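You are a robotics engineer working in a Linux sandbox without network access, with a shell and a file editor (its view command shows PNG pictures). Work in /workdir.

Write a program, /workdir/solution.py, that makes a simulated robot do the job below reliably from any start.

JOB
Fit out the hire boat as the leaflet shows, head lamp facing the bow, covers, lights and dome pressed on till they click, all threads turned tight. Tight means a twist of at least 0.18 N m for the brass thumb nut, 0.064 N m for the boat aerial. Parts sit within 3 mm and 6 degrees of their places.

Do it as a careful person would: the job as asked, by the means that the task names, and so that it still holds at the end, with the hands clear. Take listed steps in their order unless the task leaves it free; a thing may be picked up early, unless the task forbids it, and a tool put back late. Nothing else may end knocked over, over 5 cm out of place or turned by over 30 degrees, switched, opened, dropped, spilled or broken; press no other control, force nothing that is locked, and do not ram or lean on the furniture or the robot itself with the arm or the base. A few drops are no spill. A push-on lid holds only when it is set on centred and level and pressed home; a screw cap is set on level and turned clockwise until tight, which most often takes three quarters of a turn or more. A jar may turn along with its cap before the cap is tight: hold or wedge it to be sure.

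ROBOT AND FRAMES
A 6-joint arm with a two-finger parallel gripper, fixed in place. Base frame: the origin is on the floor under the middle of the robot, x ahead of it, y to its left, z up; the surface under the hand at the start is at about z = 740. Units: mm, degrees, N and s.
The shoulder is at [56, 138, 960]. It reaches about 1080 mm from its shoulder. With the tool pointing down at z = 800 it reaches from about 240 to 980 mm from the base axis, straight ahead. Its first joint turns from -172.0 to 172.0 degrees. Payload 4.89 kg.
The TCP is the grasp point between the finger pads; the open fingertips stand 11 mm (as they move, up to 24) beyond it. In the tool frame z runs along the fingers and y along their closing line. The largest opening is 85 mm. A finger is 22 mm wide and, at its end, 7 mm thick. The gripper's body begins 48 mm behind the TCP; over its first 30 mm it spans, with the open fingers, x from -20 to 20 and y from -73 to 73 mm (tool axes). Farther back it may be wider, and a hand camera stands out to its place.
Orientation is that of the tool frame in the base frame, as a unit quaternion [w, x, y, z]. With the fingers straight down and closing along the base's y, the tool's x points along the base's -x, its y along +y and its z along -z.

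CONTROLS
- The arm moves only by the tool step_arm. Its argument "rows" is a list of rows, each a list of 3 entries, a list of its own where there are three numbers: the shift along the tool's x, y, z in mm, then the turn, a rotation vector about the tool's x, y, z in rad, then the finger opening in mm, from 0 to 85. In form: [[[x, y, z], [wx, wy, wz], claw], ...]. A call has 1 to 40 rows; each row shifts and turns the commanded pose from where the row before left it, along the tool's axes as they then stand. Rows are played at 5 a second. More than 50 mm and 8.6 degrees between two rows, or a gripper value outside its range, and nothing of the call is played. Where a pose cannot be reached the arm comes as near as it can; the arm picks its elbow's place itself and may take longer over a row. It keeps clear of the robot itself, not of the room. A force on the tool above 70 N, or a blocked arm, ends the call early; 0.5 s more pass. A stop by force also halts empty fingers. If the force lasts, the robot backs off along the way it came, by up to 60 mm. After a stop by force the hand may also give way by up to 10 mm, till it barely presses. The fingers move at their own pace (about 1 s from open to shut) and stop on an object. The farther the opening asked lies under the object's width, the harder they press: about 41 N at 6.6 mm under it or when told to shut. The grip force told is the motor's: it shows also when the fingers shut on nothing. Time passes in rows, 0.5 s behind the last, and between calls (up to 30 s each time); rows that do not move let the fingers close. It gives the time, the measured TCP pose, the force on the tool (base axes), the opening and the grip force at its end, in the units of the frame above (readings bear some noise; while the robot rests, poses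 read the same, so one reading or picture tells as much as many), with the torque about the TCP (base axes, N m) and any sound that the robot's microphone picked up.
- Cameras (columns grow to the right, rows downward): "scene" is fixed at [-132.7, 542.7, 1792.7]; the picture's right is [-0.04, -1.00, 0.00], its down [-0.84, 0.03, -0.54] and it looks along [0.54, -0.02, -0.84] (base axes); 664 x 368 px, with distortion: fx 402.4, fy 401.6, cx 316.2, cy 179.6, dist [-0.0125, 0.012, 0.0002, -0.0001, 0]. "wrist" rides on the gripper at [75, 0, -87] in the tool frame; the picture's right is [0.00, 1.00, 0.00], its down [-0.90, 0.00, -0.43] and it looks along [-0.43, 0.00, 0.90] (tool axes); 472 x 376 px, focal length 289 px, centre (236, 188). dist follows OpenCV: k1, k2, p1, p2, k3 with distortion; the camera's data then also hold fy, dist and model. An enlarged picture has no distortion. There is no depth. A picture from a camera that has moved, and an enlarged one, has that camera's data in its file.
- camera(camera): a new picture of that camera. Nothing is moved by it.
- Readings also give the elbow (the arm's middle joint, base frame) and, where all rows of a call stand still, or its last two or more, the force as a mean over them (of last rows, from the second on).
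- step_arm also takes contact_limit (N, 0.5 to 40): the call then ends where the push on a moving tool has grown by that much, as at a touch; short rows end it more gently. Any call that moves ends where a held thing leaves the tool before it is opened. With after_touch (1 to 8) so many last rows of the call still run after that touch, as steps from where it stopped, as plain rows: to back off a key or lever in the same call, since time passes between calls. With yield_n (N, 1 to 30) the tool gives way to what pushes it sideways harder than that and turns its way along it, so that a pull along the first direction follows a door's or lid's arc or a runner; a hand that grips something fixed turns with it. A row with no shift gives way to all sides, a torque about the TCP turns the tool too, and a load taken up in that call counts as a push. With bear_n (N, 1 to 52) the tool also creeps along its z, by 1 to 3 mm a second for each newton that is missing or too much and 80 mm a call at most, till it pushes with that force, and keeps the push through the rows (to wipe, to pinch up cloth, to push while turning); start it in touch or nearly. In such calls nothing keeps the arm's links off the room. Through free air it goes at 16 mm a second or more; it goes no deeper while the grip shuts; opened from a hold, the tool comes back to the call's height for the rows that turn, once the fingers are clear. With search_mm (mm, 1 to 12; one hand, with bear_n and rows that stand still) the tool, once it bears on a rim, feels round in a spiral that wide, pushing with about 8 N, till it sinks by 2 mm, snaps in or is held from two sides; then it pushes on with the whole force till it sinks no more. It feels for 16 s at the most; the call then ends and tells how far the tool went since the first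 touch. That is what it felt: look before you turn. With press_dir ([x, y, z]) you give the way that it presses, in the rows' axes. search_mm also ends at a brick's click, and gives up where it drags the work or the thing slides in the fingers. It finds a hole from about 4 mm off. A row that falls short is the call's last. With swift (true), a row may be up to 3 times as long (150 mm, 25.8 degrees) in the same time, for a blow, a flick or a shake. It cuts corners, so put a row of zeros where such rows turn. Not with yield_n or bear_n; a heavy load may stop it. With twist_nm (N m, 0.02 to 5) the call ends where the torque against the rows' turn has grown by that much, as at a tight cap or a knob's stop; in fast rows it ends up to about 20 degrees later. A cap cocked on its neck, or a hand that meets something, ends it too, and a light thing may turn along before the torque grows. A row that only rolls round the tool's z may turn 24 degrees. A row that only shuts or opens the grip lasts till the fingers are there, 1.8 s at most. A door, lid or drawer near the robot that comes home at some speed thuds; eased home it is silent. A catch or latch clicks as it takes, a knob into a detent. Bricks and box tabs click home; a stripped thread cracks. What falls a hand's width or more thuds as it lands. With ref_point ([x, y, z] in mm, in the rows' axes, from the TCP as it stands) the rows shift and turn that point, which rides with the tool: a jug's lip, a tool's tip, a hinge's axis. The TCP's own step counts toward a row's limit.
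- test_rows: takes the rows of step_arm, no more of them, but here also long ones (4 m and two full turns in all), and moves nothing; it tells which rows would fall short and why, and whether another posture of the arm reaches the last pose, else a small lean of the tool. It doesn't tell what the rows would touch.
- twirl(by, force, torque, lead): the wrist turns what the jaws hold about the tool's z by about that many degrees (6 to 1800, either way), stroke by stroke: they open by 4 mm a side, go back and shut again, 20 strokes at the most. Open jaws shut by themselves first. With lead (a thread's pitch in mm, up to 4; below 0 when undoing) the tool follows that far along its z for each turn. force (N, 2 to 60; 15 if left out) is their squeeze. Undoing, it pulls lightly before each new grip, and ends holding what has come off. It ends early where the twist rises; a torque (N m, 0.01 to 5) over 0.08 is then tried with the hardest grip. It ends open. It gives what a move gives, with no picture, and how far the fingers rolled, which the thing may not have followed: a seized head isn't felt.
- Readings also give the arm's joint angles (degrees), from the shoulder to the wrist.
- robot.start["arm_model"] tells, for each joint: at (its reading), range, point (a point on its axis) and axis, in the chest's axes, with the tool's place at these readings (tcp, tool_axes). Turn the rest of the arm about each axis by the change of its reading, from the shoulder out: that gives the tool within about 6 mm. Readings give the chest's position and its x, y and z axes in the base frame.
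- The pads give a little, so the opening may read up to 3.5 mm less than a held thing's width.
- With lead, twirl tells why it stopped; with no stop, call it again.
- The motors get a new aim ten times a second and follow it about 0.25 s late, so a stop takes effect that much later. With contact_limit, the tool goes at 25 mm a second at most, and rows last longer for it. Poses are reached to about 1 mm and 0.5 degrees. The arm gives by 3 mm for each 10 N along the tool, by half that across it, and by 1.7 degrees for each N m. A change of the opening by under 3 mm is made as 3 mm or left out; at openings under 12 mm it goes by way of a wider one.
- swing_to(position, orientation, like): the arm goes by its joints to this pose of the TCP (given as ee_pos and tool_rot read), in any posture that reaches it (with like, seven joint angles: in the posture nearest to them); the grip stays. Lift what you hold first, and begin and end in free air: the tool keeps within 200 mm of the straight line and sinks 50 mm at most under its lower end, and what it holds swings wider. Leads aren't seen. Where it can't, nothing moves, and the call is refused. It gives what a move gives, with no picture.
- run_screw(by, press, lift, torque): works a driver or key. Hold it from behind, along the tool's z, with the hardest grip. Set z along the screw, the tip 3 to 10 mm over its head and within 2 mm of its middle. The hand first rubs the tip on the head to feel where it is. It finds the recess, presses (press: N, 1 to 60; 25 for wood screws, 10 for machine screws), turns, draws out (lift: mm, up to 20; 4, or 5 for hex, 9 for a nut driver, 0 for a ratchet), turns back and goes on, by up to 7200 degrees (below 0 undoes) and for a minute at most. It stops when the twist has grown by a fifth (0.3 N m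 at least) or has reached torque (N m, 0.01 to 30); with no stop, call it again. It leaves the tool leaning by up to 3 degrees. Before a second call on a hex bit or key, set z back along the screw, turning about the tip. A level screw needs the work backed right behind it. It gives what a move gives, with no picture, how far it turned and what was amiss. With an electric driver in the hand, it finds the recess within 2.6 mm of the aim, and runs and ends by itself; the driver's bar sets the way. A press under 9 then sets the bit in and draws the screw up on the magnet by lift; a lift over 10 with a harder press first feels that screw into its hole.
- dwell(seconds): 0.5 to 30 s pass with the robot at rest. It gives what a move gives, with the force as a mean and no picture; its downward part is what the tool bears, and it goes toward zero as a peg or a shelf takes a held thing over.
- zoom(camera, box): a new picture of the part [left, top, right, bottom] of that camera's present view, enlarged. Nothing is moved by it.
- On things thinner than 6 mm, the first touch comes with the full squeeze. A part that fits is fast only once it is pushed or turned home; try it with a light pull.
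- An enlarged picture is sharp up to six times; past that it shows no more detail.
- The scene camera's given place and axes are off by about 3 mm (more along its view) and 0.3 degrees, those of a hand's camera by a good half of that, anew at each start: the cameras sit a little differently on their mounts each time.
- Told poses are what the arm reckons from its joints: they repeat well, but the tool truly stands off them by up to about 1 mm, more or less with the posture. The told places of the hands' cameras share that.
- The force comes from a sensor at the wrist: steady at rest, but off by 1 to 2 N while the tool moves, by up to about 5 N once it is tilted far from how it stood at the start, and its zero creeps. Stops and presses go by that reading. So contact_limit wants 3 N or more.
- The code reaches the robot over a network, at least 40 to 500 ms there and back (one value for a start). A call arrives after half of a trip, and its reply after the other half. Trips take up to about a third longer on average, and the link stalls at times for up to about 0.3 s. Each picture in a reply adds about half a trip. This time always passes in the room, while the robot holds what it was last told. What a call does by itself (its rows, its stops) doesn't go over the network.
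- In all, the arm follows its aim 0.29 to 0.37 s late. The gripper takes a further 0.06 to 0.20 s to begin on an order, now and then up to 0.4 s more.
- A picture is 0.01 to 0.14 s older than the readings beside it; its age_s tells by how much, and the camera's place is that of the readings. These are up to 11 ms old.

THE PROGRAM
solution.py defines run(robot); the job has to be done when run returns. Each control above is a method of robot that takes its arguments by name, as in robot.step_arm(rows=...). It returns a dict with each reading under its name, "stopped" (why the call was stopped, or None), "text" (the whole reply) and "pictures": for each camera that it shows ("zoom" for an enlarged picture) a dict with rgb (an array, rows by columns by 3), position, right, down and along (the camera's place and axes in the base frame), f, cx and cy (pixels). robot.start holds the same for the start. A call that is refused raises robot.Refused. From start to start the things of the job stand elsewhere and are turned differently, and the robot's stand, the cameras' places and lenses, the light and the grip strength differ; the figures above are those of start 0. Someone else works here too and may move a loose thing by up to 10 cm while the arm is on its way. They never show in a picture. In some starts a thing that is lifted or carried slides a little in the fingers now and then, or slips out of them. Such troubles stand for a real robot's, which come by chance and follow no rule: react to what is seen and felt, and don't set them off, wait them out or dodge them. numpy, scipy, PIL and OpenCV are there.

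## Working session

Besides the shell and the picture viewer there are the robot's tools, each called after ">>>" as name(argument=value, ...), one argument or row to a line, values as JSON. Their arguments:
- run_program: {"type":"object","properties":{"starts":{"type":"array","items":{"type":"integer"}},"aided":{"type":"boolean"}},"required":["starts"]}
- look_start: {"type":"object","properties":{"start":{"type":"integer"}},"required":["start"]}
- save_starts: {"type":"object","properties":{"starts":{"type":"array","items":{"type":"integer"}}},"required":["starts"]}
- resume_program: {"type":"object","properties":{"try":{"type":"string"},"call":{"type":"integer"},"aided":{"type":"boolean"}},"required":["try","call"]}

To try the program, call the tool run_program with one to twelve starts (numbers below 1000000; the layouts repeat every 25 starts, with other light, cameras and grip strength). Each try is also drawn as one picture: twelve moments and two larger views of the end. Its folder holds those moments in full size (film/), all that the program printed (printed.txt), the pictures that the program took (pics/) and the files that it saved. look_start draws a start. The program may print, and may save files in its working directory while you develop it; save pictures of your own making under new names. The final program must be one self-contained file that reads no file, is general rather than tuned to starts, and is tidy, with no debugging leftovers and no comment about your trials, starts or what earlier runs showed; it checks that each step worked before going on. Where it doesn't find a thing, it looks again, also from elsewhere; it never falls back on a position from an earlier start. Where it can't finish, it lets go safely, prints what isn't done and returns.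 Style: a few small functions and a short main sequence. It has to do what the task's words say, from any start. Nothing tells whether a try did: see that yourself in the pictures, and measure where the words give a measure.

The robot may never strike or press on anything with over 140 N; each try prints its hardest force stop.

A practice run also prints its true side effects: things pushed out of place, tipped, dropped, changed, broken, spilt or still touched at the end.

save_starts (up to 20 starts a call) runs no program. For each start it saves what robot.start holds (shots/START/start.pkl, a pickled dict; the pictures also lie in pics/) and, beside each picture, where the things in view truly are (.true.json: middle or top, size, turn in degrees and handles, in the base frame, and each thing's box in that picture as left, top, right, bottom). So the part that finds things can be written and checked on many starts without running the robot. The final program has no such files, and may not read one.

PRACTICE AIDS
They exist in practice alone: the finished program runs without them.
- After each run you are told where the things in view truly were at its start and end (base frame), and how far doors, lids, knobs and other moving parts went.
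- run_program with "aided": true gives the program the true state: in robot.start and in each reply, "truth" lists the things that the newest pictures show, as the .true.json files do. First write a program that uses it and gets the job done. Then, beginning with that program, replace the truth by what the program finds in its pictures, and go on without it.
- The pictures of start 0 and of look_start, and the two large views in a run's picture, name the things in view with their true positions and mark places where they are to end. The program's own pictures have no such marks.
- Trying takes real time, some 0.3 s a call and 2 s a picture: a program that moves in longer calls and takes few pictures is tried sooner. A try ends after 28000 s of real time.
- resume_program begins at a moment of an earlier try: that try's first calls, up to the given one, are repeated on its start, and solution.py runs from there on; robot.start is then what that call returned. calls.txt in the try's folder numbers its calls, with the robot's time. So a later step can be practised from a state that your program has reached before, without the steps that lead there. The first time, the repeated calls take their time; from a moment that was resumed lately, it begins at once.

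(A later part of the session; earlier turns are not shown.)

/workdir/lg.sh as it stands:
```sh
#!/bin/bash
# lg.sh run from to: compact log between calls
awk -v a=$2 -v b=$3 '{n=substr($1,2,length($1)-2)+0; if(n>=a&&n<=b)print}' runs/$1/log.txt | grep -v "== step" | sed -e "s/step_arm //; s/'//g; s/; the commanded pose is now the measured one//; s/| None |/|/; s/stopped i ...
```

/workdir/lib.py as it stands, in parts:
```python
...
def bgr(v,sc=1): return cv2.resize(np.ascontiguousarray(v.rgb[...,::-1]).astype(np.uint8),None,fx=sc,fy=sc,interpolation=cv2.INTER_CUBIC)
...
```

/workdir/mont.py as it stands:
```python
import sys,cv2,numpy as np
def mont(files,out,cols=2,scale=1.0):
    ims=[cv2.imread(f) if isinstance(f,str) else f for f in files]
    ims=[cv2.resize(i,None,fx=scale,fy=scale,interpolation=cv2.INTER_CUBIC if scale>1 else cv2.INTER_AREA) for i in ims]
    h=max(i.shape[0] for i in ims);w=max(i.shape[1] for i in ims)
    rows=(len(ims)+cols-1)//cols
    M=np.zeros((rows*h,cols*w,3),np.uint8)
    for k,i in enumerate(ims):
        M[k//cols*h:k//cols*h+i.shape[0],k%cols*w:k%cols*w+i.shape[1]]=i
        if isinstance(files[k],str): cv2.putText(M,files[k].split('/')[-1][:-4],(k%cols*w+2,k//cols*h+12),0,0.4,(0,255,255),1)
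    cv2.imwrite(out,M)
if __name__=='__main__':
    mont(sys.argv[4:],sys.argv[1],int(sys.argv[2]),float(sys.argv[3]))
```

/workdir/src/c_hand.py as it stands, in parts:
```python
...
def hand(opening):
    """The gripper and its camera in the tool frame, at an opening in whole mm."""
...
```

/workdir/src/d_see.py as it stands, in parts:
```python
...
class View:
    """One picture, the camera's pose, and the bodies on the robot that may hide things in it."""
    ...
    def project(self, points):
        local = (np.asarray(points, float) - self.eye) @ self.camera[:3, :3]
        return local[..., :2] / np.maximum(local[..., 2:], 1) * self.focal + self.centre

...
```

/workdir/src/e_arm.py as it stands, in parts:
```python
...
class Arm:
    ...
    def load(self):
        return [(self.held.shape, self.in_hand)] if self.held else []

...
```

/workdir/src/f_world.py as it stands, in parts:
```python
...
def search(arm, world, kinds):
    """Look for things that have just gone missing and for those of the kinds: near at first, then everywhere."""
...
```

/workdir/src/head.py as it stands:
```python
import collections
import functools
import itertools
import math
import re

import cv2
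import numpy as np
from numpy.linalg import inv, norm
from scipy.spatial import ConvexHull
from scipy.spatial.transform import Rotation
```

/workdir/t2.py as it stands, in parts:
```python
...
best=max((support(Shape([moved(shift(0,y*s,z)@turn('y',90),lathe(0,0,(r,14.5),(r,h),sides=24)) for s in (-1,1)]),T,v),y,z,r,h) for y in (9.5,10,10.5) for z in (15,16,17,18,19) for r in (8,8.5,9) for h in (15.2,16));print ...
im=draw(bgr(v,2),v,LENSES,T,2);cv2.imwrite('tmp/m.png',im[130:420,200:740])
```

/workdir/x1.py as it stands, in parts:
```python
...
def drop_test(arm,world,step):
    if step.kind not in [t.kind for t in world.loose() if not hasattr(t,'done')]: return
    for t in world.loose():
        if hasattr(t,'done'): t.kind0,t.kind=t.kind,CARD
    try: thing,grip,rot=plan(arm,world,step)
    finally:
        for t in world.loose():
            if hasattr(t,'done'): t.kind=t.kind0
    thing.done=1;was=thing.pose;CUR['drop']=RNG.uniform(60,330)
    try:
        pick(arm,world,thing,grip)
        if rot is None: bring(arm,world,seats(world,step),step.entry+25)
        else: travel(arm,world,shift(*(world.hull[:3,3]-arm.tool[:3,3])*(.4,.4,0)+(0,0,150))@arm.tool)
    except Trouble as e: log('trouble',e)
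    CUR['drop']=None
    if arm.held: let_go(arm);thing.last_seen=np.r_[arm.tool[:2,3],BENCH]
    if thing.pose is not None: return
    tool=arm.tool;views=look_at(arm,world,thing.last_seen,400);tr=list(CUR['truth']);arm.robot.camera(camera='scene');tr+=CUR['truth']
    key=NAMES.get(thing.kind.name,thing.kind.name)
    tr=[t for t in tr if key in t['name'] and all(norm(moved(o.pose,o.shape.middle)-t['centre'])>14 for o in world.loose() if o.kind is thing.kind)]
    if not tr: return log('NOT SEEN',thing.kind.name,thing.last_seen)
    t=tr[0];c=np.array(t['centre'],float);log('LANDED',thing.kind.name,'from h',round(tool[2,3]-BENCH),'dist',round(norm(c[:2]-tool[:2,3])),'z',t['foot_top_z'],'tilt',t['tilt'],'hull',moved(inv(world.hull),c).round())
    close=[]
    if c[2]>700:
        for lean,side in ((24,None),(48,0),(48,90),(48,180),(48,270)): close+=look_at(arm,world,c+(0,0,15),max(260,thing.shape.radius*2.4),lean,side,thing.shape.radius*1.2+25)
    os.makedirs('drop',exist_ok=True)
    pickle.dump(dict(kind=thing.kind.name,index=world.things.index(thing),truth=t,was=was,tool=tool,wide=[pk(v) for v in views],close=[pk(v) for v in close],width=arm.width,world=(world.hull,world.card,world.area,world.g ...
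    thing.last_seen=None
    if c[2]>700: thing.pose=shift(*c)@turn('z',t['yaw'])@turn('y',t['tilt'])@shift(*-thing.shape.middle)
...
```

>>> run_program(
  starts=[0,1,2,3,4,5,6,7,8,9,10,11],
  aided=true,
)

```text
start 0: the program ran to its end; ended at 658 s after 397 calls; force stops 0; side effects: hb motor0 on the floor; hb motor1 on the floor; hb hopper1 was dropped, not set down; hb motor1 was dropped, not set down; hb esc was dropped, not set down; hb hopper0 was dropped, not set down; picture: runs/014_start0/film.png
truly, at the start (base frame, mm): hire boat hull middle [562.0, 421.0, 827.0], turned -45.0 degrees; boat power pack middle [947.0, 165.0, 763.0], turned -36.0 degrees; boat power pack middle [760.0, 71.0, 763.0], turned 134.0 degrees; radio receiver middle [764.0, 451.0, 760.0], turned -1.0 degrees; speed controller middle [635.0, 578.0, 760.0], turned 18.0 degrees; drive motor middle [111.0, 576.0, 764.0], turned -166.0 degrees; drive motor middle [176.0, 705.0, 764.0], turned -124.0 degrees; bait hopper middle [224.0, 852.0, 767.0], turned -40.0 degrees; bait hopper middle [512.0, 781.0, 767.0], turned 165.0 degrees; boat cowl middle [338.0, 388.0, 761.0], turned 133.0 degrees; boat handle middle [559.0, 154.0, 761.0], turned 144.0 degrees; motor cover middle [393.0, 710.0, 760.0], turned 7.0 degrees; motor cover middle [254.0, 601.0, 760.0], turned -36.0 degrees; brass thumb nut middle [809.0, 139.0, 748.0], turned 103.0 degrees; brass thumb nut middle [714.0, 156.0, 748.0], turned 20.0 degrees; red side light middle [949.0, 252.0, 751.0], turned -23.0 degrees
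truly, at the end (base frame, mm): hire boat hull middle [562.0, 421.0, 827.0], turned -45.0 degrees; boat power pack middle [943.0, 177.0, 763.0], turned -28.0 degrees; boat power pack middle [830.0, 236.0, 763.0], turned 110.0 degrees; radio receiver middle [766.0, 451.0, 760.0], turned -14.0 degrees; speed controller middle [580.0, 671.0, 753.0], turned 115.0 degrees; drive motor middle [232.0, 542.0, 14.0], turned -69.0 degrees; bait hopper middle [255.0, 930.0, 763.0], turned -79.0 degrees; bait hopper middle [500.0, 759.0, 767.0], turned 160.0 degrees; boat cowl middle [342.0, 393.0, 761.0], turned 140.0 degrees; boat handle middle [591.0, 174.0, 752.0], turned 166.0 degrees; motor cover middle [485.0, 672.0, 760.0], turned 166.0 degrees; motor cover middle [276.0, 602.0, 760.0], turned -34.0 degrees; brass thumb nut middle [809.0, 139.0, 748.0], turned 103.0 degrees; brass thumb nut middle [714.0, 156.0, 748.0], turned 20.0 degrees; red side light middle [983.0, 274.0, 751.0], turned 83.0 degrees; green side light middle [876.0, 304.0, 751.0], turned -51.0 degrees

start 1: the program ran to its end; ended at 586 s after 274 calls; force stops 0; side effects: none; picture: runs/014_start1/film.png
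truly, at the start (base frame, mm): hire boat hull middle [591.0, 383.0, 827.0], turned -43.0 degrees; boat power pack middle [773.0, 84.0, 763.0], turned 77.0 degrees; boat power pack middle [869.0, -64.0, 763.0], turned 166.0 degrees; radio receiver middle [1059.0, 233.0, 760.0], turned 101.0 degrees; speed controller middle [841.0, 168.0, 760.0], turned 150.0 degrees; drive motor middle [545.0, 638.0, 764.0], turned 161.0 degrees; drive motor middle [164.0, 690.0, 764.0], turned 28.0 degrees; bait hopper middle [374.0, 596.0, 767.0], turned -135.0 degrees; bait hopper middle [416.0, 812.0, 767.0], turned 148.0 degrees; boat cowl middle [373.0, 368.0, 761.0], turned -43.0 degrees; boat handle middle [551.0, 156.0, 761.0], turned -17.0 degrees; motor cover middle [111.0, 612.0, 760.0], turned -10.0 degrees; motor cover middle [216.0, 595.0, 760.0], turned 125.0 degrees; brass thumb nut middle [925.0, 240.0, 748.0], turned 123.0 degrees; brass thumb nut middle [877.0, 127.0, 748.0], turned 134.0 degrees; red side light middle [767.0, 463.0, 751.0], turned -57.0 degrees
truly, at the end (base frame, mm): hire boat hull middle [591.0, 383.0, 827.0], turned -43.0 degrees; boat power pack middle [773.0, 84.0, 763.0], turned 77.0 degrees; boat power pack middle [869.0, -64.0, 763.0], turned 166.0 degrees; radio receiver middle [1059.0, 233.0, 760.0], turned 101.0 degrees; speed controller middle [841.0, 168.0, 760.0], turned 150.0 degrees; drive motor middle [545.0, 638.0, 764.0], turned 161.0 degrees; drive motor middle [164.0, 690.0, 764.0], turned 28.0 degrees; bait hopper middle [374.0, 596.0, 767.0], turned -135.0 degrees; bait hopper middle [416.0, 812.0, 767.0], turned 148.0 degrees; boat cowl middle [573.0, 401.0, 846.0], turned -43.0 degrees; boat handle middle [551.0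, 156.0, 761.0], turned -17.0 degrees; motor cover middle [111.0, 612.0, 760.0], turned -10.0 degrees; motor cover middle [216.0, 595.0, 760.0], turned 125.0 degrees; brass thumb nut middle [925.0, 240.0, 748.0], turned 123.0 degrees; brass thumb nut middle [877.0, 127.0, 748.0], turned 134.0 degrees; red side light middle [706.0, 374.0, 840.0], turned -122.0 degrees
green light: it lies otherwise than planned for
green light: the fingers did not close on it
green light: it lies otherwise than planned for

start 2: the program ran to its end; ended at 416 s after 246 calls; force stops 0; side effects: none; picture: runs/014_start2/film.png
truly, at the start (base frame, mm): hire boat hull middle [544.0, 479.0, 827.0], turned -46.0 degrees; boat power pack middle [794.0, 326.0, 763.0], turned 179.0 degrees; boat power pack middle [928.0, 82.0, 763.0], turned -79.0 degrees; radio receiver middle [679.0, 166.0, 760.0], turned 40.0 degrees; speed controller middle [848.0, 198.0, 760.0], turned 146.0 degrees; drive motor middle [662.0, 578.0, 764.0], turned -25.0 degrees; drive motor middle [136.0, 689.0, 764.0], turned 143.0 degrees; bait hopper middle [473.0, 806.0, 767.0], turned 52.0 degrees; bait hopper middle [344.0, 719.0, 767.0], turned 55.0 degrees; boat cowl middle [338.0, 409.0, 761.0], turned -59.0 degrees; boat handle middle [560.0, 182.0, 761.0], turned -55.0 degrees; motor cover middle [107.0, 757.0, 760.0], turned -28.0 degrees; motor cover middle [219.0, 805.0, 760.0], turned -71.0 degrees; brass thumb nut middle [870.0, 253.0, 748.0], turned -127.0 degrees; brass thumb nut middle [667.0, 43.0, 748.0], turned -52.0 degrees; red side light middle [758.0, 61.0, 751.0], turned -12.0 degrees
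truly, at the end (base frame, mm): hire boat hull middle [542.0, 480.0, 827.0], turned -47.0 degrees; boat power pack middle [794.0, 326.0, 763.0], turned 179.0 degrees; boat power pack middle [928.0, 82.0, 763.0], turned -79.0 degrees; radio receiver middle [679.0, 166.0, 760.0], turned 40.0 degrees; speed controller middle [848.0, 198.0, 760.0], turned 146.0 degrees; drive motor middle [662.0, 578.0, 764.0], turned -25.0 degrees; drive motor middle [136.0, 689.0, 764.0], turned 143.0 degrees; bait hopper middle [473.0, 806.0, 767.0], turned 52.0 degrees; bait hopper middle [344.0, 719.0, 767.0], turned 55.0 degrees; boat cowl middle [526.0, 498.0, 846.0], turned -46.0 degrees; boat handle middle [560.0, 182.0, 761.0], turned -55.0 degrees; motor cover middle [107.0, 757.0, 760.0], turned -28.0 degrees; motor cover middle [219.0, 805.0, 760.0], turned -71.0 degrees; brass thumb nut middle [870.0, 253.0, 748.0], turned -127.0 degrees; brass thumb nut middle [667.0, 43.0, 748.0], turned -52.0 degrees; red side light middle [656.0, 464.0, 840.0], turned -28.0 degrees
cowl: it slipped out of the fingers

start 3: the program ran to its end; ended at 696 s after 392 calls; force stops 0; side effects: hb light green on the floor; hb handle was dropped, not set down; hb pack1 was dropped, not set down; hb cowl was dropped, not set down; hb hopper0 was dropped, not set down; hb esc was dropped, not set down; picture: runs/014_start3/film.png
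truly, at the start (base frame, mm): hire boat hull middle [631.0, 431.0, 827.0], turned -46.0 degrees; boat power pack middle [845.0, 205.0, 763.0], turned 61.0 degrees; boat power pack middle [1119.0, 145.0, 763.0], turned -92.0 degrees; radio receiver middle [936.0, 240.0, 760.0], turned 152.0 degrees; speed controller middle [720.0, 99.0, 760.0], turned 52.0 degrees; drive motor middle [438.0, 416.0, 764.0], turned -106.0 degrees; drive motor middle [291.0, 707.0, 764.0], turned -99.0 degrees; bait hopper middle [413.0, 653.0, 767.0], turned -23.0 degrees; bait hopper middle [575.0, 844.0, 767.0], turned -3.0 degrees; boat cowl middle [399.0, 357.0, 761.0], turned -46.0 degrees; boat handle middle [611.0, 200.0, 761.0], turned 161.0 degrees; motor cover middle [500.0, 703.0, 760.0], turned 82.0 degrees; motor cover middle [310.0, 602.0, 760.0], turned 12.0 degrees; brass thumb nut middle [830.0, 36.0, 748.0], turned -108.0 degrees; brass thumb nut middle [888.0, 276.0, 748.0], turned -62.0 degrees; red side light middle [519.0, 336.0, 751.0], turned -12.0 degrees
truly, at the end (base frame, mm): hire boat hull middle [631.0, 431.0, 827.0], turned -46.0 degrees; boat power pack middle [846.0, 204.0, 763.0], turned 64.0 degrees; boat power pack middle [1116.0, 154.0, 763.0], turned -103.0 degrees; radio receiver middle [1003.0, 293.0, 753.0], turned 40.0 degrees; speed controller middle [802.0, 213.0, 753.0], turned -41.0 degrees; drive motor middle [457.0, 430.0, 767.0], turned -71.0 degrees; drive motor middle [308.0, 511.0, 754.0], turned 163.0 degrees; bait hopper middle [350.0, 592.0, 763.0], turned -45.0 degrees; bait hopper middle [542.0, 827.0, 767.0], turned -8.0 degrees; boat cowl middle [390.0, 330.0, 761.0], turned -21.0 degrees; boat handle middle [618.0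, 206.0, 752.0], turned 135.0 degrees; motor cover middle [532.0, 734.0, 760.0], turned 80.0 degrees; motor cover middle [230.0, 546.0, 760.0], turned -6.0 degrees; brass thumb nut middle [828.0, 0.0, 748.0], turned 88.0 degrees; brass thumb nut middle [891.0, 275.0, 748.0], turned -60.0 degrees; red side light middle [507.0, 335.0, 752.0], turned 36.0 degrees

start 4: the program ran to its end; ended at 693 s after 385 calls; force stops 0; side effects: hb dome0 on the floor; hb cowl on the floor; hb pack0 was dropped, not set down; hb hopper0 was dropped, not set down; hb nut0 was dropped, not set down; hb esc was dropped, not set down; picture: runs/014_start4/film.png
truly, at the start (base frame, mm): hire boat hull middle [627.0, 268.0, 827.0], turned -47.0 degrees; boat power pack middle [975.0, -108.0, 763.0], turned 139.0 degrees; boat power pack middle [880.0, 106.0, 763.0], turned 52.0 degrees; radio receiver middle [809.0, -128.0, 760.0], turned -88.0 degrees; speed controller middle [533.0, 118.0, 760.0], turned -52.0 degrees; drive motor middle [378.0, 453.0, 764.0], turned 7.0 degrees; drive motor middle [142.0, 540.0, 764.0], turned 2.0 degrees; bait hopper middle [474.0, 554.0, 767.0], turned 26.0 degrees; bait hopper middle [351.0, 661.0, 767.0], turned 141.0 degrees; boat cowl middle [399.0, 248.0, 761.0], turned 141.0 degrees; boat handle middle [645.0, 14.0, 761.0], turned -43.0 degrees; motor cover middle [190.0, 467.0, 760.0], turned 0.0 degrees; motor cover middle [309.0, 484.0, 760.0], turned 176.0 degrees; brass thumb nut middle [822.0, -17.0, 748.0], turned 97.0 degrees; brass thumb nut middle [939.0, 15.0, 748.0], turned 42.0 degrees; red side light middle [809.0, 46.0, 751.0], turned 44.0 degrees
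truly, at the end (base frame, mm): hire boat hull middle [627.0, 268.0, 827.0], turned -47.0 degrees; boat power pack middle [1029.0, -125.0, 758.0], turned -57.0 degrees; boat power pack middle [882.0, 110.0, 763.0], turned 57.0 degrees; radio receiver middle [870.0, -142.0, 753.0], turned 96.0 degrees; speed controller middle [559.0, 140.0, 758.0], turned -44.0 degrees; bait hopper middle [482.0, 517.0, 763.0], turned 63.0 degrees; bait hopper middle [351.0, 661.0, 767.0], turned 141.0 degrees; boat cowl middle [114.0, -396.0, 17.0], turned 59.0 degrees; boat handle middle [644.0, 10.0, 761.0], turned -45.0 degrees; brass thumb nut middle [871.0, -32.0, 748.0], turned -77.0 degrees; brass thumb nut middle [937.0, 22.0, 748.0], turned 42.0 degrees; red side light middle [1016.0, -180.0, 752.0], turned -72.0 degrees; green side light middle [994.0, 134.0, 752.0], turned -55.0 degrees; head lamp middle [1008.0, 1.0, 755.0], turned -157.0 degrees; positioning dome middle [876.0, -90.0, 751.0], turned -178.0 degrees

start 5: the program ran to its end; ended at 589 s after 277 calls; force stops 0; side effects: none; picture: runs/014_start5/film.png
truly, at the start (base frame, mm): hire boat hull middle [669.0, 324.0, 827.0], turned -45.0 degrees; boat power pack middle [1057.0, -17.0, 763.0], turned -162.0 degrees; boat power pack middle [868.0, -21.0, 763.0], turned -176.0 degrees; radio receiver middle [836.0, 129.0, 760.0], turned -139.0 degrees; speed controller middle [830.0, -128.0, 760.0], turned -162.0 degrees; drive motor middle [439.0, 728.0, 764.0], turned 180.0 degrees; drive motor middle [506.0, 541.0, 764.0], turned 153.0 degrees; bait hopper middle [224.0, 534.0, 767.0], turned 26.0 degrees; bait hopper middle [600.0, 674.0, 767.0], turned 33.0 degrees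; boat cowl middle [477.0, 299.0, 761.0], turned -46.0 degrees; boat handle middle [638.0, 85.0, 761.0], turned -31.0 degrees; motor cover middle [419.0, 492.0, 760.0], turned -128.0 degrees; motor cover middle [338.0, 578.0, 760.0], turned -52.0 degrees; brass thumb nut middle [929.0, 291.0, 748.0], turned 107.0 degrees; brass thumb nut middle [907.0, 53.0, 748.0], turned -23.0 degrees; red side light middle [924.0, -183.0, 751.0], turned -76.0 degrees
truly, at the end (base frame, mm): hire boat hull middle [671.0, 326.0, 827.0], turned -46.0 degrees; boat power pack middle [1057.0, -17.0, 763.0], turned -162.0 degrees; boat power pack middle [868.0, -21.0, 763.0], turned -176.0 degrees; radio receiver middle [836.0, 129.0, 760.0], turned -139.0 degrees; speed controller middle [830.0, -128.0, 760.0], turned -162.0 degrees; drive motor middle [439.0, 728.0, 764.0], turned 180.0 degrees; drive motor middle [506.0, 541.0, 764.0], turned 153.0 degrees; bait hopper middle [224.0, 534.0, 767.0], turned 26.0 degrees; bait hopper middle [600.0, 674.0, 767.0], turned 33.0 degrees; boat cowl middle [491.0, 311.0, 761.0], turned -45.0 degrees; boat handle middle [638.0, 85.0, 761.0], turned -31.0 degrees; motor cover middle [419.0, 492.0, 760.0], turned -128.0 degrees; motor cover middle [338.0, 578.0, 760.0], turned -52.0 degrees; brass thumb nut middle [929.0, 291.0, 748.0], turned 107.0 degrees; brass thumb nut middle [907.0, 53.0, 748.0], turned -23.0 degrees; red side light middle [786.0, 311.0, 840.0], turned -6.0 degrees
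cowl: the fingers did not close on it
cowl: it lies otherwise than planned for
cowl: there is no way to take it
cowl: there is no way to take it
cowl: there is no way to take it
cowl: there is no way to take it
cowl: there is no way to take it
cowl: there is no way to take it
cowl: there is no way to take it
cowl: there is no way to take it
green light: something has been moved
green light: something has been moved
green light: something has been moved
green light: something has been moved
green light: something has been moved
green light: something has been moved
green light: something has been moved
green light: something has been moved
red light: it lies otherwise than planned for
dome: the fingers did not close on it
dome: it lies otherwise than planned for
dome: no click was heard
dome: it can't be found
dome: it can't be found
dome: it can't be found
dome: it can't be found
dome: it can't be found
dome: it can't be found
dome: it can't be found

start 6: the program ran to its end; ended at 916 s after 468 calls; force stops 0; side effects: hb lamp on the floor; hb cowl was dropped, not set down; hb pack0 was dropped, not set down; hb pack1 was dropped, not set down; hb motor0 was dropped, not set down; hb aerial was dropped, not set down; picture: runs/014_start6/film.png
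truly, at the start (base frame, mm): hire boat hull middle [371.0, -443.0, 827.0], turned -137.0 degrees; boat power pack middle [275.0, -762.0, 763.0], turned -48.0 degrees; boat power pack middle [57.0, -909.0, 763.0], turned -21.0 degrees; radio receiver middle [121.0, -623.0, 760.0], turned 76.0 degrees; speed controller middle [363.0, -727.0, 760.0], turned 26.0 degrees; drive motor middle [540.0, -554.0, 764.0], turned -117.0 degrees; drive motor middle [705.0, -30.0, 764.0], turned 45.0 degrees; bait hopper middle [696.0, -157.0, 767.0], turned -126.0 degrees; bait hopper middle [847.0, -353.0, 767.0], turned 95.0 degrees; boat cowl middle [334.0, -235.0, 761.0], turned -131.0 degrees; boat handle middle [138.0, -415.0, 761.0], turned -122.0 degrees; motor cover middle [679.0, -475.0, 760.0], turned -97.0 degrees; motor cover middle [557.0, -49.0, 760.0], turned -118.0 degrees; brass thumb nut middle [66.0, -669.0, 748.0], turned -60.0 degrees; brass thumb nut middle [38.0, -616.0, 748.0], turned 110.0 degrees; red side light middle [169.0, -768.0, 751.0], turned -54.0 degrees
truly, at the end (base frame, mm): hire boat hull middle [371.0, -443.0, 827.0], turned -137.0 degrees; boat power pack middle [272.0, -766.0, 763.0], turned -52.0 degrees; boat power pack middle [20.0, -929.0, 758.0], turned -12.0 degrees; radio receiver middle [200.0, -805.0, 758.0], turned 154.0 degrees; speed controller middle [363.0, -727.0, 760.0], turned 28.0 degrees; drive motor middle [602.0, -591.0, 754.0], turned -158.0 degrees; drive motor middle [657.0, -25.0, 754.0], turned 85.0 degrees; bait hopper middle [702.0, -161.0, 767.0], turned -133.0 degrees; bait hopper middle [744.0, -362.0, 763.0], turned 51.0 degrees; boat cowl middle [350.0, -241.0, 761.0], turned -140.0 degrees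; boat handle middle [136.0, -402.0, 752.0], turned -109.0 degrees; motor cover middle [679.0, -475.0, 760.0], turned -97.0 degrees; motor cover middle [697.0, -82.0, 760.0], turned -116.0 degrees; brass thumb nut middle [159.0, -638.0, 748.0], turned -48.0 degrees; brass thumb nut middle [38.0, -616.0, 748.0], turned 110.0 degrees; red side light middle [237.0, -632.0, 752.0], turned -1.0 degrees

start 7: the program ran to its end; ended at 398 s after 196 calls; force stops 0; side effects: none; picture: runs/014_start7/film.png
truly, at the start (base frame, mm): hire boat hull middle [540.0, 488.0, 827.0], turned 134.0 degrees; boat power pack middle [888.0, 138.0, 763.0], turned -141.0 degrees; boat power pack middle [652.0, 74.0, 763.0], turned -156.0 degrees; radio receiver middle [701.0, 223.0, 760.0], turned -176.0 degrees; speed controller middle [837.0, 349.0, 760.0], turned -37.0 degrees; drive motor middle [535.0, 865.0, 764.0], turned 116.0 degrees; drive motor middle [221.0, 875.0, 764.0], turned -161.0 degrees; bait hopper middle [320.0, 686.0, 767.0], turned 53.0 degrees; bait hopper middle [278.0, 778.0, 767.0], turned 50.0 degrees; boat cowl middle [291.0, 426.0, 761.0], turned -53.0 degrees; boat handle middle [548.0, 235.0, 761.0], turned -40.0 degrees; motor cover middle [146.0, 796.0, 760.0], turned -175.0 degrees; motor cover middle [128.0, 606.0, 760.0], turned -111.0 degrees; brass thumb nut middle [782.0, 300.0, 748.0], turned 42.0 degrees; brass thumb nut middle [439.0, 264.0, 748.0], turned -141.0 degrees; red side light middle [779.0, -43.0, 751.0], turned -42.0 degrees
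truly, at the end (base frame, mm): hire boat hull middle [539.0, 487.0, 827.0], turned 134.0 degrees; boat power pack middle [888.0, 138.0, 763.0], turned -141.0 degrees; boat power pack middle [652.0, 74.0, 763.0], turned -156.0 degrees; radio receiver middle [701.0, 223.0, 760.0], turned -176.0 degrees; speed controller middle [837.0, 349.0, 760.0], turned -37.0 degrees; drive motor middle [535.0, 865.0, 764.0], turned 116.0 degrees; drive motor middle [221.0, 875.0, 764.0], turned -161.0 degrees; bait hopper middle [320.0, 686.0, 767.0], turned 53.0 degrees; bait hopper middle [278.0, 778.0, 767.0], turned 50.0 degrees; boat cowl middle [556.0, 468.0, 846.0], turned 134.0 degrees; boat handle middle [548.0, 235.0, 761.0], turned -40.0 degrees; motor cover middle [146.0, 796.0, 760.0], turned -175.0 degrees; motor cover middle [128.0, 606.0, 760.0], turned -111.0 degrees; brass thumb nut middle [782.0, 300.0, 748.0], turned 42.0 degrees; brass thumb nut middle [439.0, 264.0, 748.0], turned -141.0 degrees; red side light middle [424.0, 501.0, 839.0], turned -2.0 degrees
red light: it lies otherwise than planned for

start 8: the program ran to its end; ended at 612 s after 299 calls; force stops 0; side effects: hb aerial was dropped, not set down; hb handle was dropped, not set down; hb hopper1 was dropped, not set down; hb pack0 was dropped, not set down; picture: runs/014_start8/film.png
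truly, at the start (base frame, mm): hire boat hull middle [693.0, 424.0, 827.0], turned -43.0 degrees; boat power pack middle [804.0, -23.0, 763.0], turned 65.0 degrees; boat power pack middle [955.0, 267.0, 763.0], turned 126.0 degrees; radio receiver middle [1046.0, 162.0, 760.0], turned -108.0 degrees; speed controller middle [863.0, 165.0, 760.0], turned -177.0 degrees; drive motor middle [295.0, 635.0, 764.0], turned -119.0 degrees; drive motor middle [261.0, 780.0, 764.0], turned 168.0 degrees; bait hopper middle [549.0, 744.0, 767.0], turned -19.0 degrees; bait hopper middle [406.0, 709.0, 767.0], turned 155.0 degrees; boat cowl middle [549.0, 339.0, 761.0], turned -45.0 degrees; boat handle middle [644.0, 133.0, 761.0], turned -40.0 degrees; motor cover middle [247.0, 577.0, 760.0], turned 31.0 degrees; motor cover middle [457.0, 583.0, 760.0], turned -143.0 degrees; brass thumb nut middle [893.0, 16.0, 748.0], turned 160.0 degrees; brass thumb nut middle [915.0, 107.0, 748.0], turned 40.0 degrees; red side light middle [758.0, 148.0, 751.0], turned -159.0 degrees
truly, at the end (base frame, mm): hire boat hull middle [693.0, 424.0, 827.0], turned -43.0 degrees; boat power pack middle [808.0, 45.0, 763.0], turned 41.0 degrees; boat power pack middle [893.0, 228.0, 758.0], turned 107.0 degrees; radio receiver middle [1271.0, 77.0, 753.0], turned -151.0 degrees; speed controller middle [791.0, 200.0, 760.0], turned -178.0 degrees; drive motor middle [256.0, 628.0, 754.0], turned -63.0 degrees; drive motor middle [261.0, 780.0, 764.0], turned 168.0 degrees; bait hopper middle [550.0, 747.0, 767.0], turned -17.0 degrees; bait hopper middle [373.0, 588.0, 763.0], turned 103.0 degrees; boat cowl middle [561.0, 367.0, 761.0], turned -43.0 degrees; boat handle middle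 [651.0, 175.0, 761.0], turned -44.0 degrees; motor cover middle [242.0, 559.0, 760.0], turned 23.0 degrees; motor cover middle [548.0, 690.0, 760.0], turned -139.0 degrees; brass thumb nut middle [893.0, 16.0, 748.0], turned 160.0 degrees; brass thumb nut middle [915.0, 107.0, 748.0], turned 40.0 degrees; red side light middle [758.0, 148.0, 751.0], turned -159.0 degrees

start 9: the program ran to its end; ended at 639 s after 378 calls; force stops 0; side effects: hb pack1 was dropped, not set down; hb esc was dropped, not set down; hb motor1 was dropped, not set down; hb nut1 was dropped, not set down; picture: runs/014_start9/film.png
truly, at the start (base frame, mm): hire boat hull middle [586.0, 451.0, 827.0], turned -46.0 degrees; boat power pack middle [789.0, 255.0, 763.0], turned 56.0 degrees; boat power pack middle [1028.0, 275.0, 763.0], turned -59.0 degrees; radio receiver middle [691.0, 76.0, 760.0], turned -92.0 degrees; speed controller middle [850.0, 340.0, 760.0], turned 176.0 degrees; drive motor middle [623.0, 708.0, 764.0], turned 90.0 degrees; drive motor middle [374.0, 813.0, 764.0], turned 145.0 degrees; bait hopper middle [415.0, 717.0, 767.0], turned 69.0 degrees; bait hopper middle [273.0, 845.0, 767.0], turned -92.0 degrees; boat cowl middle [380.0, 424.0, 761.0], turned 137.0 degrees; boat handle middle [594.0, 207.0, 761.0], turned -43.0 degrees; motor cover middle [143.0, 696.0, 760.0], turned -16.0 degrees; motor cover middle [277.0, 625.0, 760.0], turned 35.0 degrees; brass thumb nut middle [805.0, 104.0, 748.0], turned 124.0 degrees; brass thumb nut middle [946.0, 48.0, 748.0], turned -146.0 degrees; red side light middle [688.0, 185.0, 751.0], turned -119.0 degrees
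truly, at the end (base frame, mm):

start 10: the program ran to its end; ended at 849 s after 481 calls; force stops 0; side effects: hb dome0 on the floor; hb motor1 on the floor; hb motor1 was dropped, not set down; hb esc was dropped, not set down; hb aerial was dropped, not set down; hb nut0 was dropped, not set down; picture: runs/014_start10/film.png
truly, at the start (base frame, mm): hire boat hull middle [658.0, 410.0, 827.0], turned -41.0 degrees; boat power pack middle [880.0, -58.0, 763.0], turned -35.0 degrees; boat power pack middle [965.0, -33.0, 763.0], turned -147.0 degrees; radio receiver middle [945.0, 133.0, 760.0], turned 178.0 degrees; speed controller middle [828.0, 26.0, 760.0], turned 151.0 degrees; drive motor middle [460.0, 798.0, 764.0], turned 8.0 degrees; drive motor middle [608.0, 742.0, 764.0], turned 77.0 degrees; bait hopper middle [506.0, 687.0, 767.0], turned 25.0 degrees; bait hopper middle [346.0, 778.0, 767.0], turned -47.0 degrees; boat cowl middle [315.0, 434.0, 761.0], turned 137.0 degrees; boat handle middle [560.0, 273.0, 761.0], turned 126.0 degrees; motor cover middle [297.0, 620.0, 760.0], turned -15.0 degrees; motor cover middle [190.0, 696.0, 760.0], turned -29.0 degrees; brass thumb nut middle [938.0, 51.0, 748.0], turned -104.0 degrees; brass thumb nut middle [747.0, 119.0, 748.0], turned 167.0 degrees; red side light middle [901.0, 261.0, 751.0], turned -41.0 degrees
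truly, at the end (base frame, mm): hire boat hull middle [657.0, 410.0, 827.0], turned -40.0 degrees; boat power pack middle [845.0, -96.0, 758.0], turned -70.0 degrees; boat power pack middle [922.0, -24.0, 763.0], turned -169.0 degrees; radio receiver middle [849.0, -22.0, 758.0], turned 39.0 degrees; speed controller middle [830.0, 43.0, 760.0], turned 166.0 degrees; drive motor middle [466.0, 835.0, 754.0], turned -9.0 degrees; bait hopper middle [501.0, 695.0, 767.0], turned 33.0 degrees; bait hopper middle [345.0, 779.0, 767.0], turned -47.0 degrees; boat cowl middle [315.0, 435.0, 761.0], turned 139.0 degrees; boat handle middle [598.0, 340.0, 817.0], turned 48.0 degrees; brass thumb nut middle [938.0, 49.0, 748.0], turned -95.0 degrees; brass thumb nut middle [737.0, 264.0, 833.0], turned 106.0 degrees; red side light middle [796.0, 355.0, 837.0], turned 50.0 degrees; head lamp middle [800.0, 83.0, 755.0], turned -23.0 degrees; boat aerial middle [407.0, 739.0, 748.0], turned -43.0 degrees; positioning dome middle [846.0, 105.0, 751.0], turned 128.0 degrees

start 11: the program ran to its end; ended at 753 s after 452 calls; force stops 0; side effects: hb cowl was dropped, not set down; hb hopper0 was dropped, not set down; hb handle was dropped, not set down; hb esc was dropped, not set down; hb nut1 was dropped, not set down; hb pack1 was dropped, not set down; picture: runs/014_start11/film.png
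truly, at the start (base frame, mm): hire boat hull middle [564.0, 430.0, 827.0], turned -45.0 degrees; boat power pack middle [1093.0, 263.0, 763.0], turned -27.0 degrees; boat power pack middle [813.0, 100.0, 763.0], turned -163.0 degrees; radio receiver middle [710.0, 167.0, 760.0], turned 41.0 degrees; speed controller middle [658.0, 20.0, 760.0], turned -74.0 degrees; drive motor middle [339.0, 855.0, 764.0], turned -124.0 degrees; drive motor middle [225.0, 809.0, 764.0], turned -172.0 degrees; bait hopper middle [408.0, 736.0, 767.0], turned 142.0 degrees; bait hopper middle [314.0, 669.0, 767.0], turned -50.0 degrees; boat cowl middle [379.0, 388.0, 761.0], turned -44.0 degrees; boat handle middle [609.0, 170.0, 761.0], turned -41.0 degrees; motor cover middle [156.0, 687.0, 760.0], turned -124.0 degrees; motor cover middle [109.0, 630.0, 760.0], turned -60.0 degrees; brass thumb nut middle [884.0, 186.0, 748.0], turned -68.0 degrees; brass thumb nut middle [795.0, -93.0, 748.0], turned -91.0 degrees; red side light middle [734.0, 31.0, 751.0], turned -44.0 degrees
truly, at the end (base frame, mm): hire boat hull middle [563.0, 430.0, 827.0], turned -45.0 degrees; boat power pack middle [959.0, 284.0, 758.0], turned 33.0 degrees; boat power pack middle [815.0, 100.0, 763.0], turned -163.0 degrees; radio receiver middle [685.0, 184.0, 758.0], turned 26.0 degrees; speed controller middle [742.0, -49.0, 753.0], turned -95.0 degrees; drive motor middle [268.0, 1026.0, 754.0], turned -158.0 degrees; bait hopper middle [459.0, 763.0, 763.0], turned 133.0 degrees; bait hopper middle [328.0, 685.0, 767.0], turned -67.0 degrees; boat cowl middle [364.0, 352.0, 757.0], turned -35.0 degrees; boat handle middle [611.0, 174.0, 761.0], turned -51.0 degrees; motor cover middle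 [127.0, 671.0, 760.0], turned -164.0 degrees; motor cover middle [143.0, 494.0, 760.0], turned 75.0 degrees; brass thumb nut middle [884.0, 185.0, 748.0], turned -81.0 degrees; red side light middle [746.0, 70.0, 752.0], turned -166.0 degrees; green side light middle [788.0, 239.0, 751.0], turned 108.0 degrees; head lamp middle [925.0, 7.0, 755.0], turned 138.0 degrees
```

```bash
cd /workdir && grep -h "LANDED\|NOT SEEN" runs/014_start*/log.txt | python3 -c "
import sys,re,collections
R=collections.defaultdict(list)
for l in sys.stdin:
    m=re.search(r'LANDED (.*) from h (\d+) dist (\d+) z \[(\S+), (\S+)\] tilt (\d+)',l)
    if m: R[m[1]].append((int(m[2]),int(m[3]),int(m[6]),float(m[4])))
    else: R[re.search('SEEN (.*) \[',l)[1]].append((999,0,0,0))
for k,v in R.items(): print(f'{k[-10:]:10s}',' '.join('??' if h==999 else f'{h}:d{d}'+(f't{t}' if t else '')+(f'z{z:.0f}' if abs(z-740)>2 else '') for h,d,t,z in sorted(v)))
"; for s in 1 2 7; do ./lg.sh 014_start$s 0 999 | grep "bear_n\|dz=\|seated\| mount " | grep -v "bear_n: 1}" | cut -c1-140 | head -28; echo; done
```

```text
power pack 182:d5 194:d21 218:d49t90 231:d76t90 235:d4 236:d48t90 236:d119t180 236:d133z800 237:d15 238:d17 238:d38 238:d69 246:d182t90 249:d35 255:d66t90
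controller 229:d29 231:d26t90 231:d115t90 231:d146z800 231:d191t90 233:d8 238:d41t90
o receiver 189:d30t90 209:d3 210:d30t90 211:d63t90 212:d87t90 232:d134z801 235:d220t90 243:d322t90
rive motor 176:d37t90z735 176:d39t90 197:d44t91z734 221:d59t90 235:d133z800 238:d174t90z736 239:d122z800 240:d45t90z736 240:d140t90z-5 240:d200t90z734 242:d167t90z734 242:d203t90z735 245:d206t90z736
otor cover 136:d133 221:d8 221:d132t180 221:d498t90z-4 221:d609t90z-5 222:d335 223:d139 223:d396t88z733 ?? ?? ?? ??
cowl       148:d15 213:d34 226:d100 231:d151z800 244:d71z800 ?? ?? ??
handle     234:d10 234:d23 238:d35t90 242:d95t90 247:d109z800 ?? ?? ??
aerial     314:d98t93z727 ?? ?? ?? ??
hopper     234:d39 248:d81t87z737 248:d90t87z737 249:d13t87z737 249:d32 254:d148t3z798 257:d80t87z737 ??
red light  221:d52t90 232:d60t90z737 240:d113t90z800
thumb nut  153:d0 173:d1 216:d21 216:d37t180 219:d36 224:d48 226:d49 228:d149z800 228:d189z799
reen light 83:d104t90z736 234:d73t90z800 235:d154t90z735 237:d136t90 ?? ??
dome       83:d60t180 223:d85t180 248:d27t180 289:d20t180 ??
head lamp  218:d94t180 223:d96t90 ?? ??
[50] cowl at [365.7 343.9 740. ] mount tilt 0 cost 0 skew 0 clock 124.7 real 303
[71] {cl: 5} dz=1.0 F [0.1, 0.2, 0.6] w 54.1 | row 33: CONTACT | 
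[76] seated [ 1.4 0.4 -0.1] like 0.11 0.55
[132] green light at [851.2 266.5 740. ] mount tilt 0 cost 3 skew 0 clock 290.8 real 483
[153] {cl: 5} dz=10.5 F [0.0, -0.2, 0.8] w 22.8 | row 5: CONTACT | 
[154] {bear_n: 10, search_mm: 3.5} dz=5.9 F [-2.4, -3.5, 9.7] w 22.8 | went: [1.0, 0.4, -2.7]
[156] {cl: 5} dz=6.0 F [1.0, -0.2, 0.5] w 22.8 | row 3: CONTACT | 
[157] {bear_n: 16} dz=5.6 F [-2.4, -3.1, 15.4] w 22.8 | 
[158] {bear_n: 24} dz=0.4 F [-4.6, -4.2, 23.2] w 22.8 | heard: snap
[164] seated [0.8 0.5 0.8] like 0.37 0.38
[202] red light at [709.6 524.1 740. ] mount tilt 0 cost 3 skew 0 clock 455.7 real 738
[227] {cl: 5} dz=6.0 F [0.5, 0.1, -1.9] w 22.8 | row 6: CONTACT | 
[228] {bear_n: 16} dz=4.2 F [-3.5, -1.6, 14.9] w 22.8 | 
[229] {bear_n: 24} dz=0.4 F [-6.5, -3.3, 23.0] w 22.8 | heard: snap
[235] seated [-0.1 -0.4 0.5] like 0.32 0.34
[235] dome at [967.9 49.2 740. ] mount tilt 0 cost 3 skew 0 clock 511.0 real 827
[256] {cl: 5} dz=7.8 F [0.3, -0.2, 1.5] w 35.6 | row 6: CONTACT | 
[257] {bear_n: 16} dz=1.3 F [-1.0, -1.5, 14.6] w 35.6 | 
[258] {bear_n: 24} dz=1.2 F [-3.5, -3.7, 25.5] w 35.6 | 
[259] {bear_n: 32} dz=-0.1 F [-4.6, -4.3, 30.0] w 35.6 | 
[266] {cl: 5} dz=18.4 F [0.2, 0.4, 1.7] w 0.0 | row 8: CONTACT | 
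[267] {bear_n: 30} dz=18.0 F [-2.9, -2.9, 30.5] w 0.0 | 
[268] {bear_n: 42} dz=17.0 F [-6.9, -5.6, 41.5] w 0.0 | heard: snap
[274] seated [-0.5 -0.3 2.4] like 0.92 0.98

[31] cowl at [334.2 414.9 740. ] mount tilt 0 cost 0 skew 0 clock 45.9 real 216
[43] !! mount it slipped out of the fingers w [53.9, 53.9, 3.3]
[46] cowl at [328.9 407.5 740. ] mount tilt 0 cost 0 skew 0 clock 97.2 real 263
[75] {cl: 5} dz=1.0 F [0.0, -0.1, -0.8] w 53.9 | row 33: CONTACT | 
[80] seated [-0. 0.4 0.2] like 0.59 0.60
[99] green light at [824.7 -17.3 740. ] mount tilt 0 cost 3 skew 0 clock 170.4 real 347
[124] {cl: 5} dz=9.3 F [-0.2, -0.9, -0.2] w 22.9 | row 5: CONTACT | 
[125] {bear_n: 10, search_mm: 3.5} dz=5.1 F [3.8, 1.8, 7.0] w 22.9 | went: [0.6, -0.3, -2.4]
[127] {cl: 5} dz=5.2 F [0.6, 0.8, 0.5] w 22.9 | row 3: CONTACT | 
[128] {bear_n: 16} dz=4.7 F [-0.9, -0.2, 15.6] w 22.9 | 
[129] {bear_n: 24} dz=3.3 F [-3.0, -0.8, 23.8] w 22.9 | 
[130] {bear_n: 32} dz=-2.0 F [-2.7, -1.1, 29.0] w 22.9 | heard: snap
[136] seated [-0.1 -0.6 1. ] like 0.38 0.41
[174] red light at [733.8 77.1 740. ] mount tilt 0 cost 3 skew 0 clock 296.5 real 545
[195] {cl: 5} dz=10.5 F [0.2, -0.7, 0.0] w 22.9 | row 5: CONTACT | 
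[196] {bear_n: 10, search_mm: 3.5} dz=5.6 F [4.7, -5.7, 8.1] w 22.9 | went: [-0.9, -1.0, -2.6]
[198] {cl: 5} dz=5.7 F [2.3, -1.4, -1.1] w 22.9 | row 4: CONTACT | 
[199] {bear_n: 16} dz=5.1 F [2.4, -4.1, 15.3] w 22.9 | 
[200] {bear_n: 24} dz=0.5 F [1.8, -5.4, 21.9] w 22.9 | heard: snap
[206] seated [-1.1 -0.1 0.4] like 0.26 0.30
[206] dome at [817.6 138.7 740. ] mount tilt 0 cost 3 skew 0 clock 357.2 real 671
[228] {cl: 5} dz=6.0 F [0.1, -0.3, -1.0] w 35.6 | row 7: CONTACT | 
[229] {bear_n: 16} dz=0.4 F [-0.1, -2.3, 15.0] w 35.6 | 
[230] {bear_n: 24} dz=-0.2 F [-1.0, -3.6, 24.1] w 35.6 | 
[231] {bear_n: 32} dz=-5.1 F [-1.4, -3.5, 28.3] w 35.2 | 
[238] {cl: 5} dz=18.7 F [0.3, -0.1, -0.3] w 0.0 | row 9: CONTACT | 
[239] {bear_n: 30} dz=18.3 F [-3.8, -4.5, 29.1] w 0.0 | 
[240] {bear_n: 42} dz=17.4 F [-5.8, -6.7, 41.9] w 0.0 | heard: snap

[31] cowl at [287.6 428.9 740. ] mount tilt 0 cost 0 skew 0 clock 56.0 real 214
[52] {cl: 5} dz=1.0 F [0.0, -0.4, -0.1] w 53.8 | row 34: CONTACT | 
[57] seated [ 0.1 -0.3 0.4] like 0.56 0.56
[76] green light at [764.4 115.1 740. ] mount tilt 0 cost 3 skew 0 clock 174.6 real 332
[101] {cl: 5} dz=10.2 F [-0.1, 0.0, -0.8] w 22.6 | row 5: CONTACT | 
[102] {bear_n: 10, search_mm: 3.5} dz=4.6 F [3.5, 4.5, 8.2] w 22.6 | went: [-0.4, -1.0, -2.2]
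[104] {cl: 5} dz=5.0 F [0.8, 0.9, 1.0] w 22.6 | row 4: CONTACT | 
[105] {bear_n: 16} dz=0.6 F [-0.2, -0.7, 15.5] w 22.6 | heard: snap
[111] seated [-1.5 -2. 1.3] like 0.21 0.39
[134] red light at [768.5 -34.8 740. ] mount tilt 0 cost 3 skew 0 clock 298.1 real 528
[156] {cl: 5} dz=7.2 F [1.1, 0.5, -2.6] w 22.6 | row 6: CONTACT | 
[157] {bear_n: 16} dz=5.4 F [-2.8, -3.5, 15.1] w 22.6 | 
[158] {bear_n: 24} dz=1.1 F [-5.1, -5.1, 25.1] w 22.6 | heard: snap
[164] seated [ 0.1 -0.2 0.9] like 0.36 0.38
[164] dome at [591.4 106.8 740. ] mount tilt 0 cost 3 skew 0 clock 349.3 real 603
[189] {cl: 5} dz=7.9 F [0.4, 0.2, 0.0] w 35.9 | row 5: CONTACT | 
[190] {bear_n: 16} dz=-1.1 F [-2.8, -1.1, 13.7] w 35.9 | heard: snap
[196] seated [-0.9 -0.8 0.8] like 0.41 0.99
<string>:7: SyntaxWarning: invalid escape sequence '\['
```

```bash
cd /workdir && cat >> lib.py <<'E'
def drops(pat='014_*'):
    for f in sorted(glob.glob(f'/workdir/runs/{pat}/drop/*.pkl')):
        d=pickle.load(open(f,'rb'));d['id']=f.split('/')[-3].split('start')[1]+'/'+f[-8:-4];yield d
def views_of(d,k): return [View(p,c,[(hand(round(d['width'])),np.eye(4))]) for p,c in d[k]]
def crop(v,c,r,n=200):
    u=v.project(c);k=r*v.focal/norm(c-v.eye);s=n/2/k
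    return cv2.warpAffine(bgr(v),np.array([[s,0,n/2-s*u[0]],[0,s,n/2-s*u[1]]]),(n,n),flags=cv2.INTER_CUBIC)
KINDS={k.name:k for k in list(globals().values()) if isinstance(k,Kind)}
E
cat > t3.py <<'E'
from lib import *
rows=[];seen=collections.Counter()
for d in drops():
    t=d['truth'];key=(d['kind'],round(t['tilt']/45),round(t['foot_top_z'][1]-t['foot_top_z'][0],-1))
    if not any(a in d['kind'] for a in sys.argv[1:]) or t['tilt']<10 or len(d['close'])<4 or seen[key]>=1: continue
    seen[key]+=1;ims=[crop(v,np.array(t['centre']),KINDS[d['kind']].shape.radius*1.15,220) for v in views_of(d,'close')]
    cv2.putText(ims[0],d['id'],(2,12),0,.45,(0,255,255));rows+=ims+[ims[0]*0]*(5-len(ims))
mont(rows,'tmp/m.png',5)
E
python3 t3.py pack controller receiver
```

```text
(no output)
```

View /workdir/tmp/m.png

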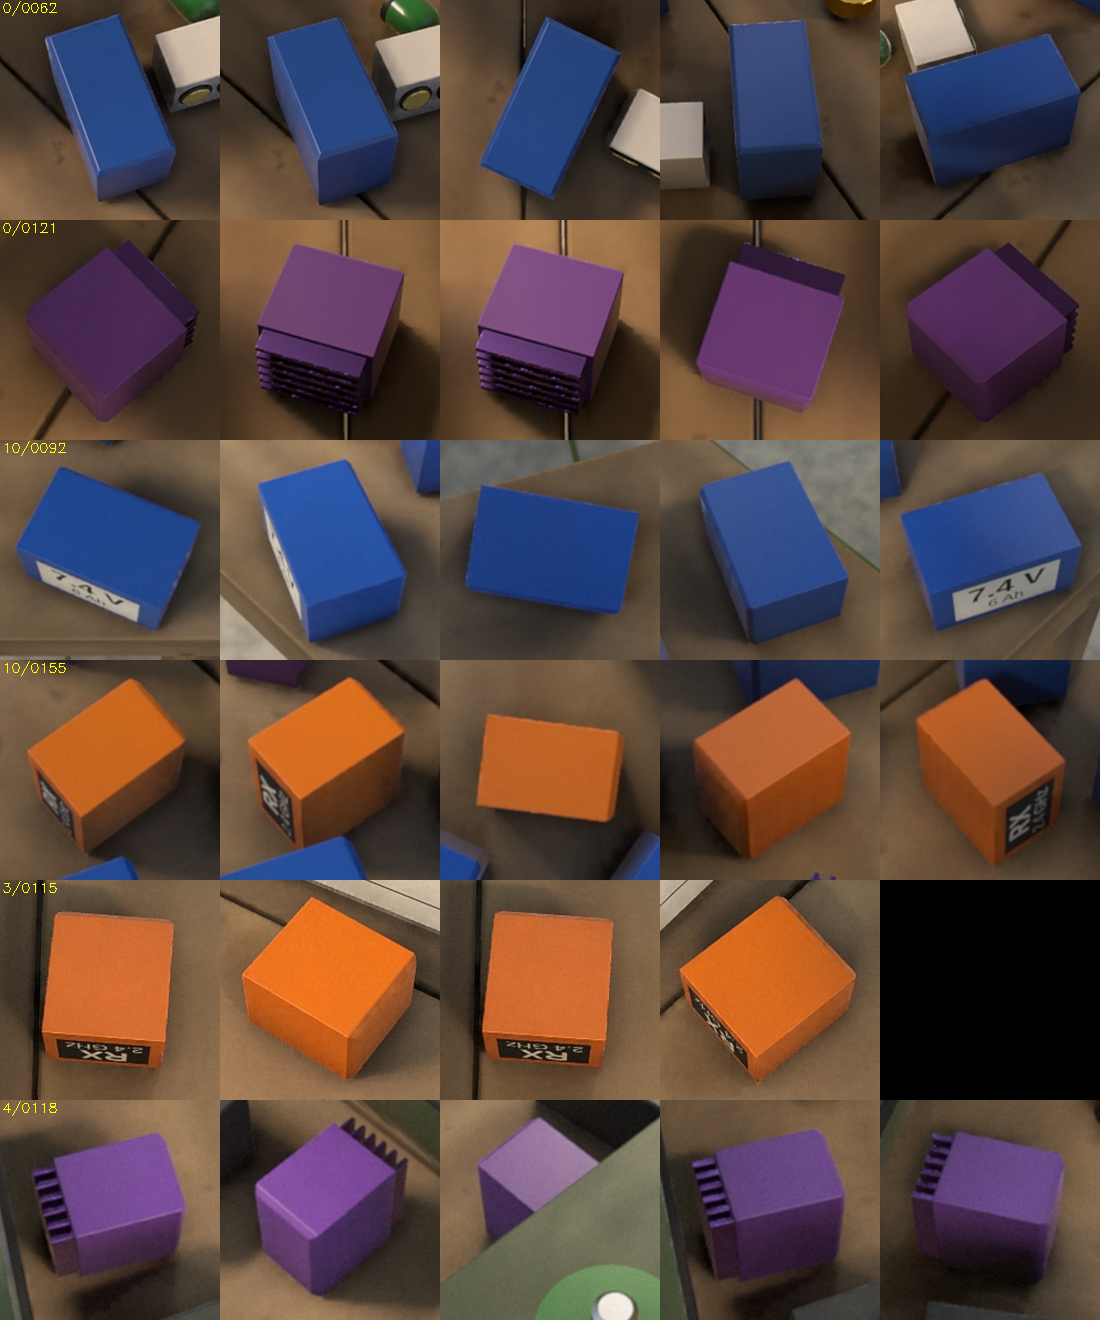

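```bash
cd /workdir && sed -i 's/key=(d\[.kind.\],round(t\[.tilt.\]\/45),.*/key=(d["kind"],round(t["tilt"]\/45))/; s/1.15,220/1.15,190/' t3.py && python3 t3.py motor dome nut lamp
```

```text
(no output)
```

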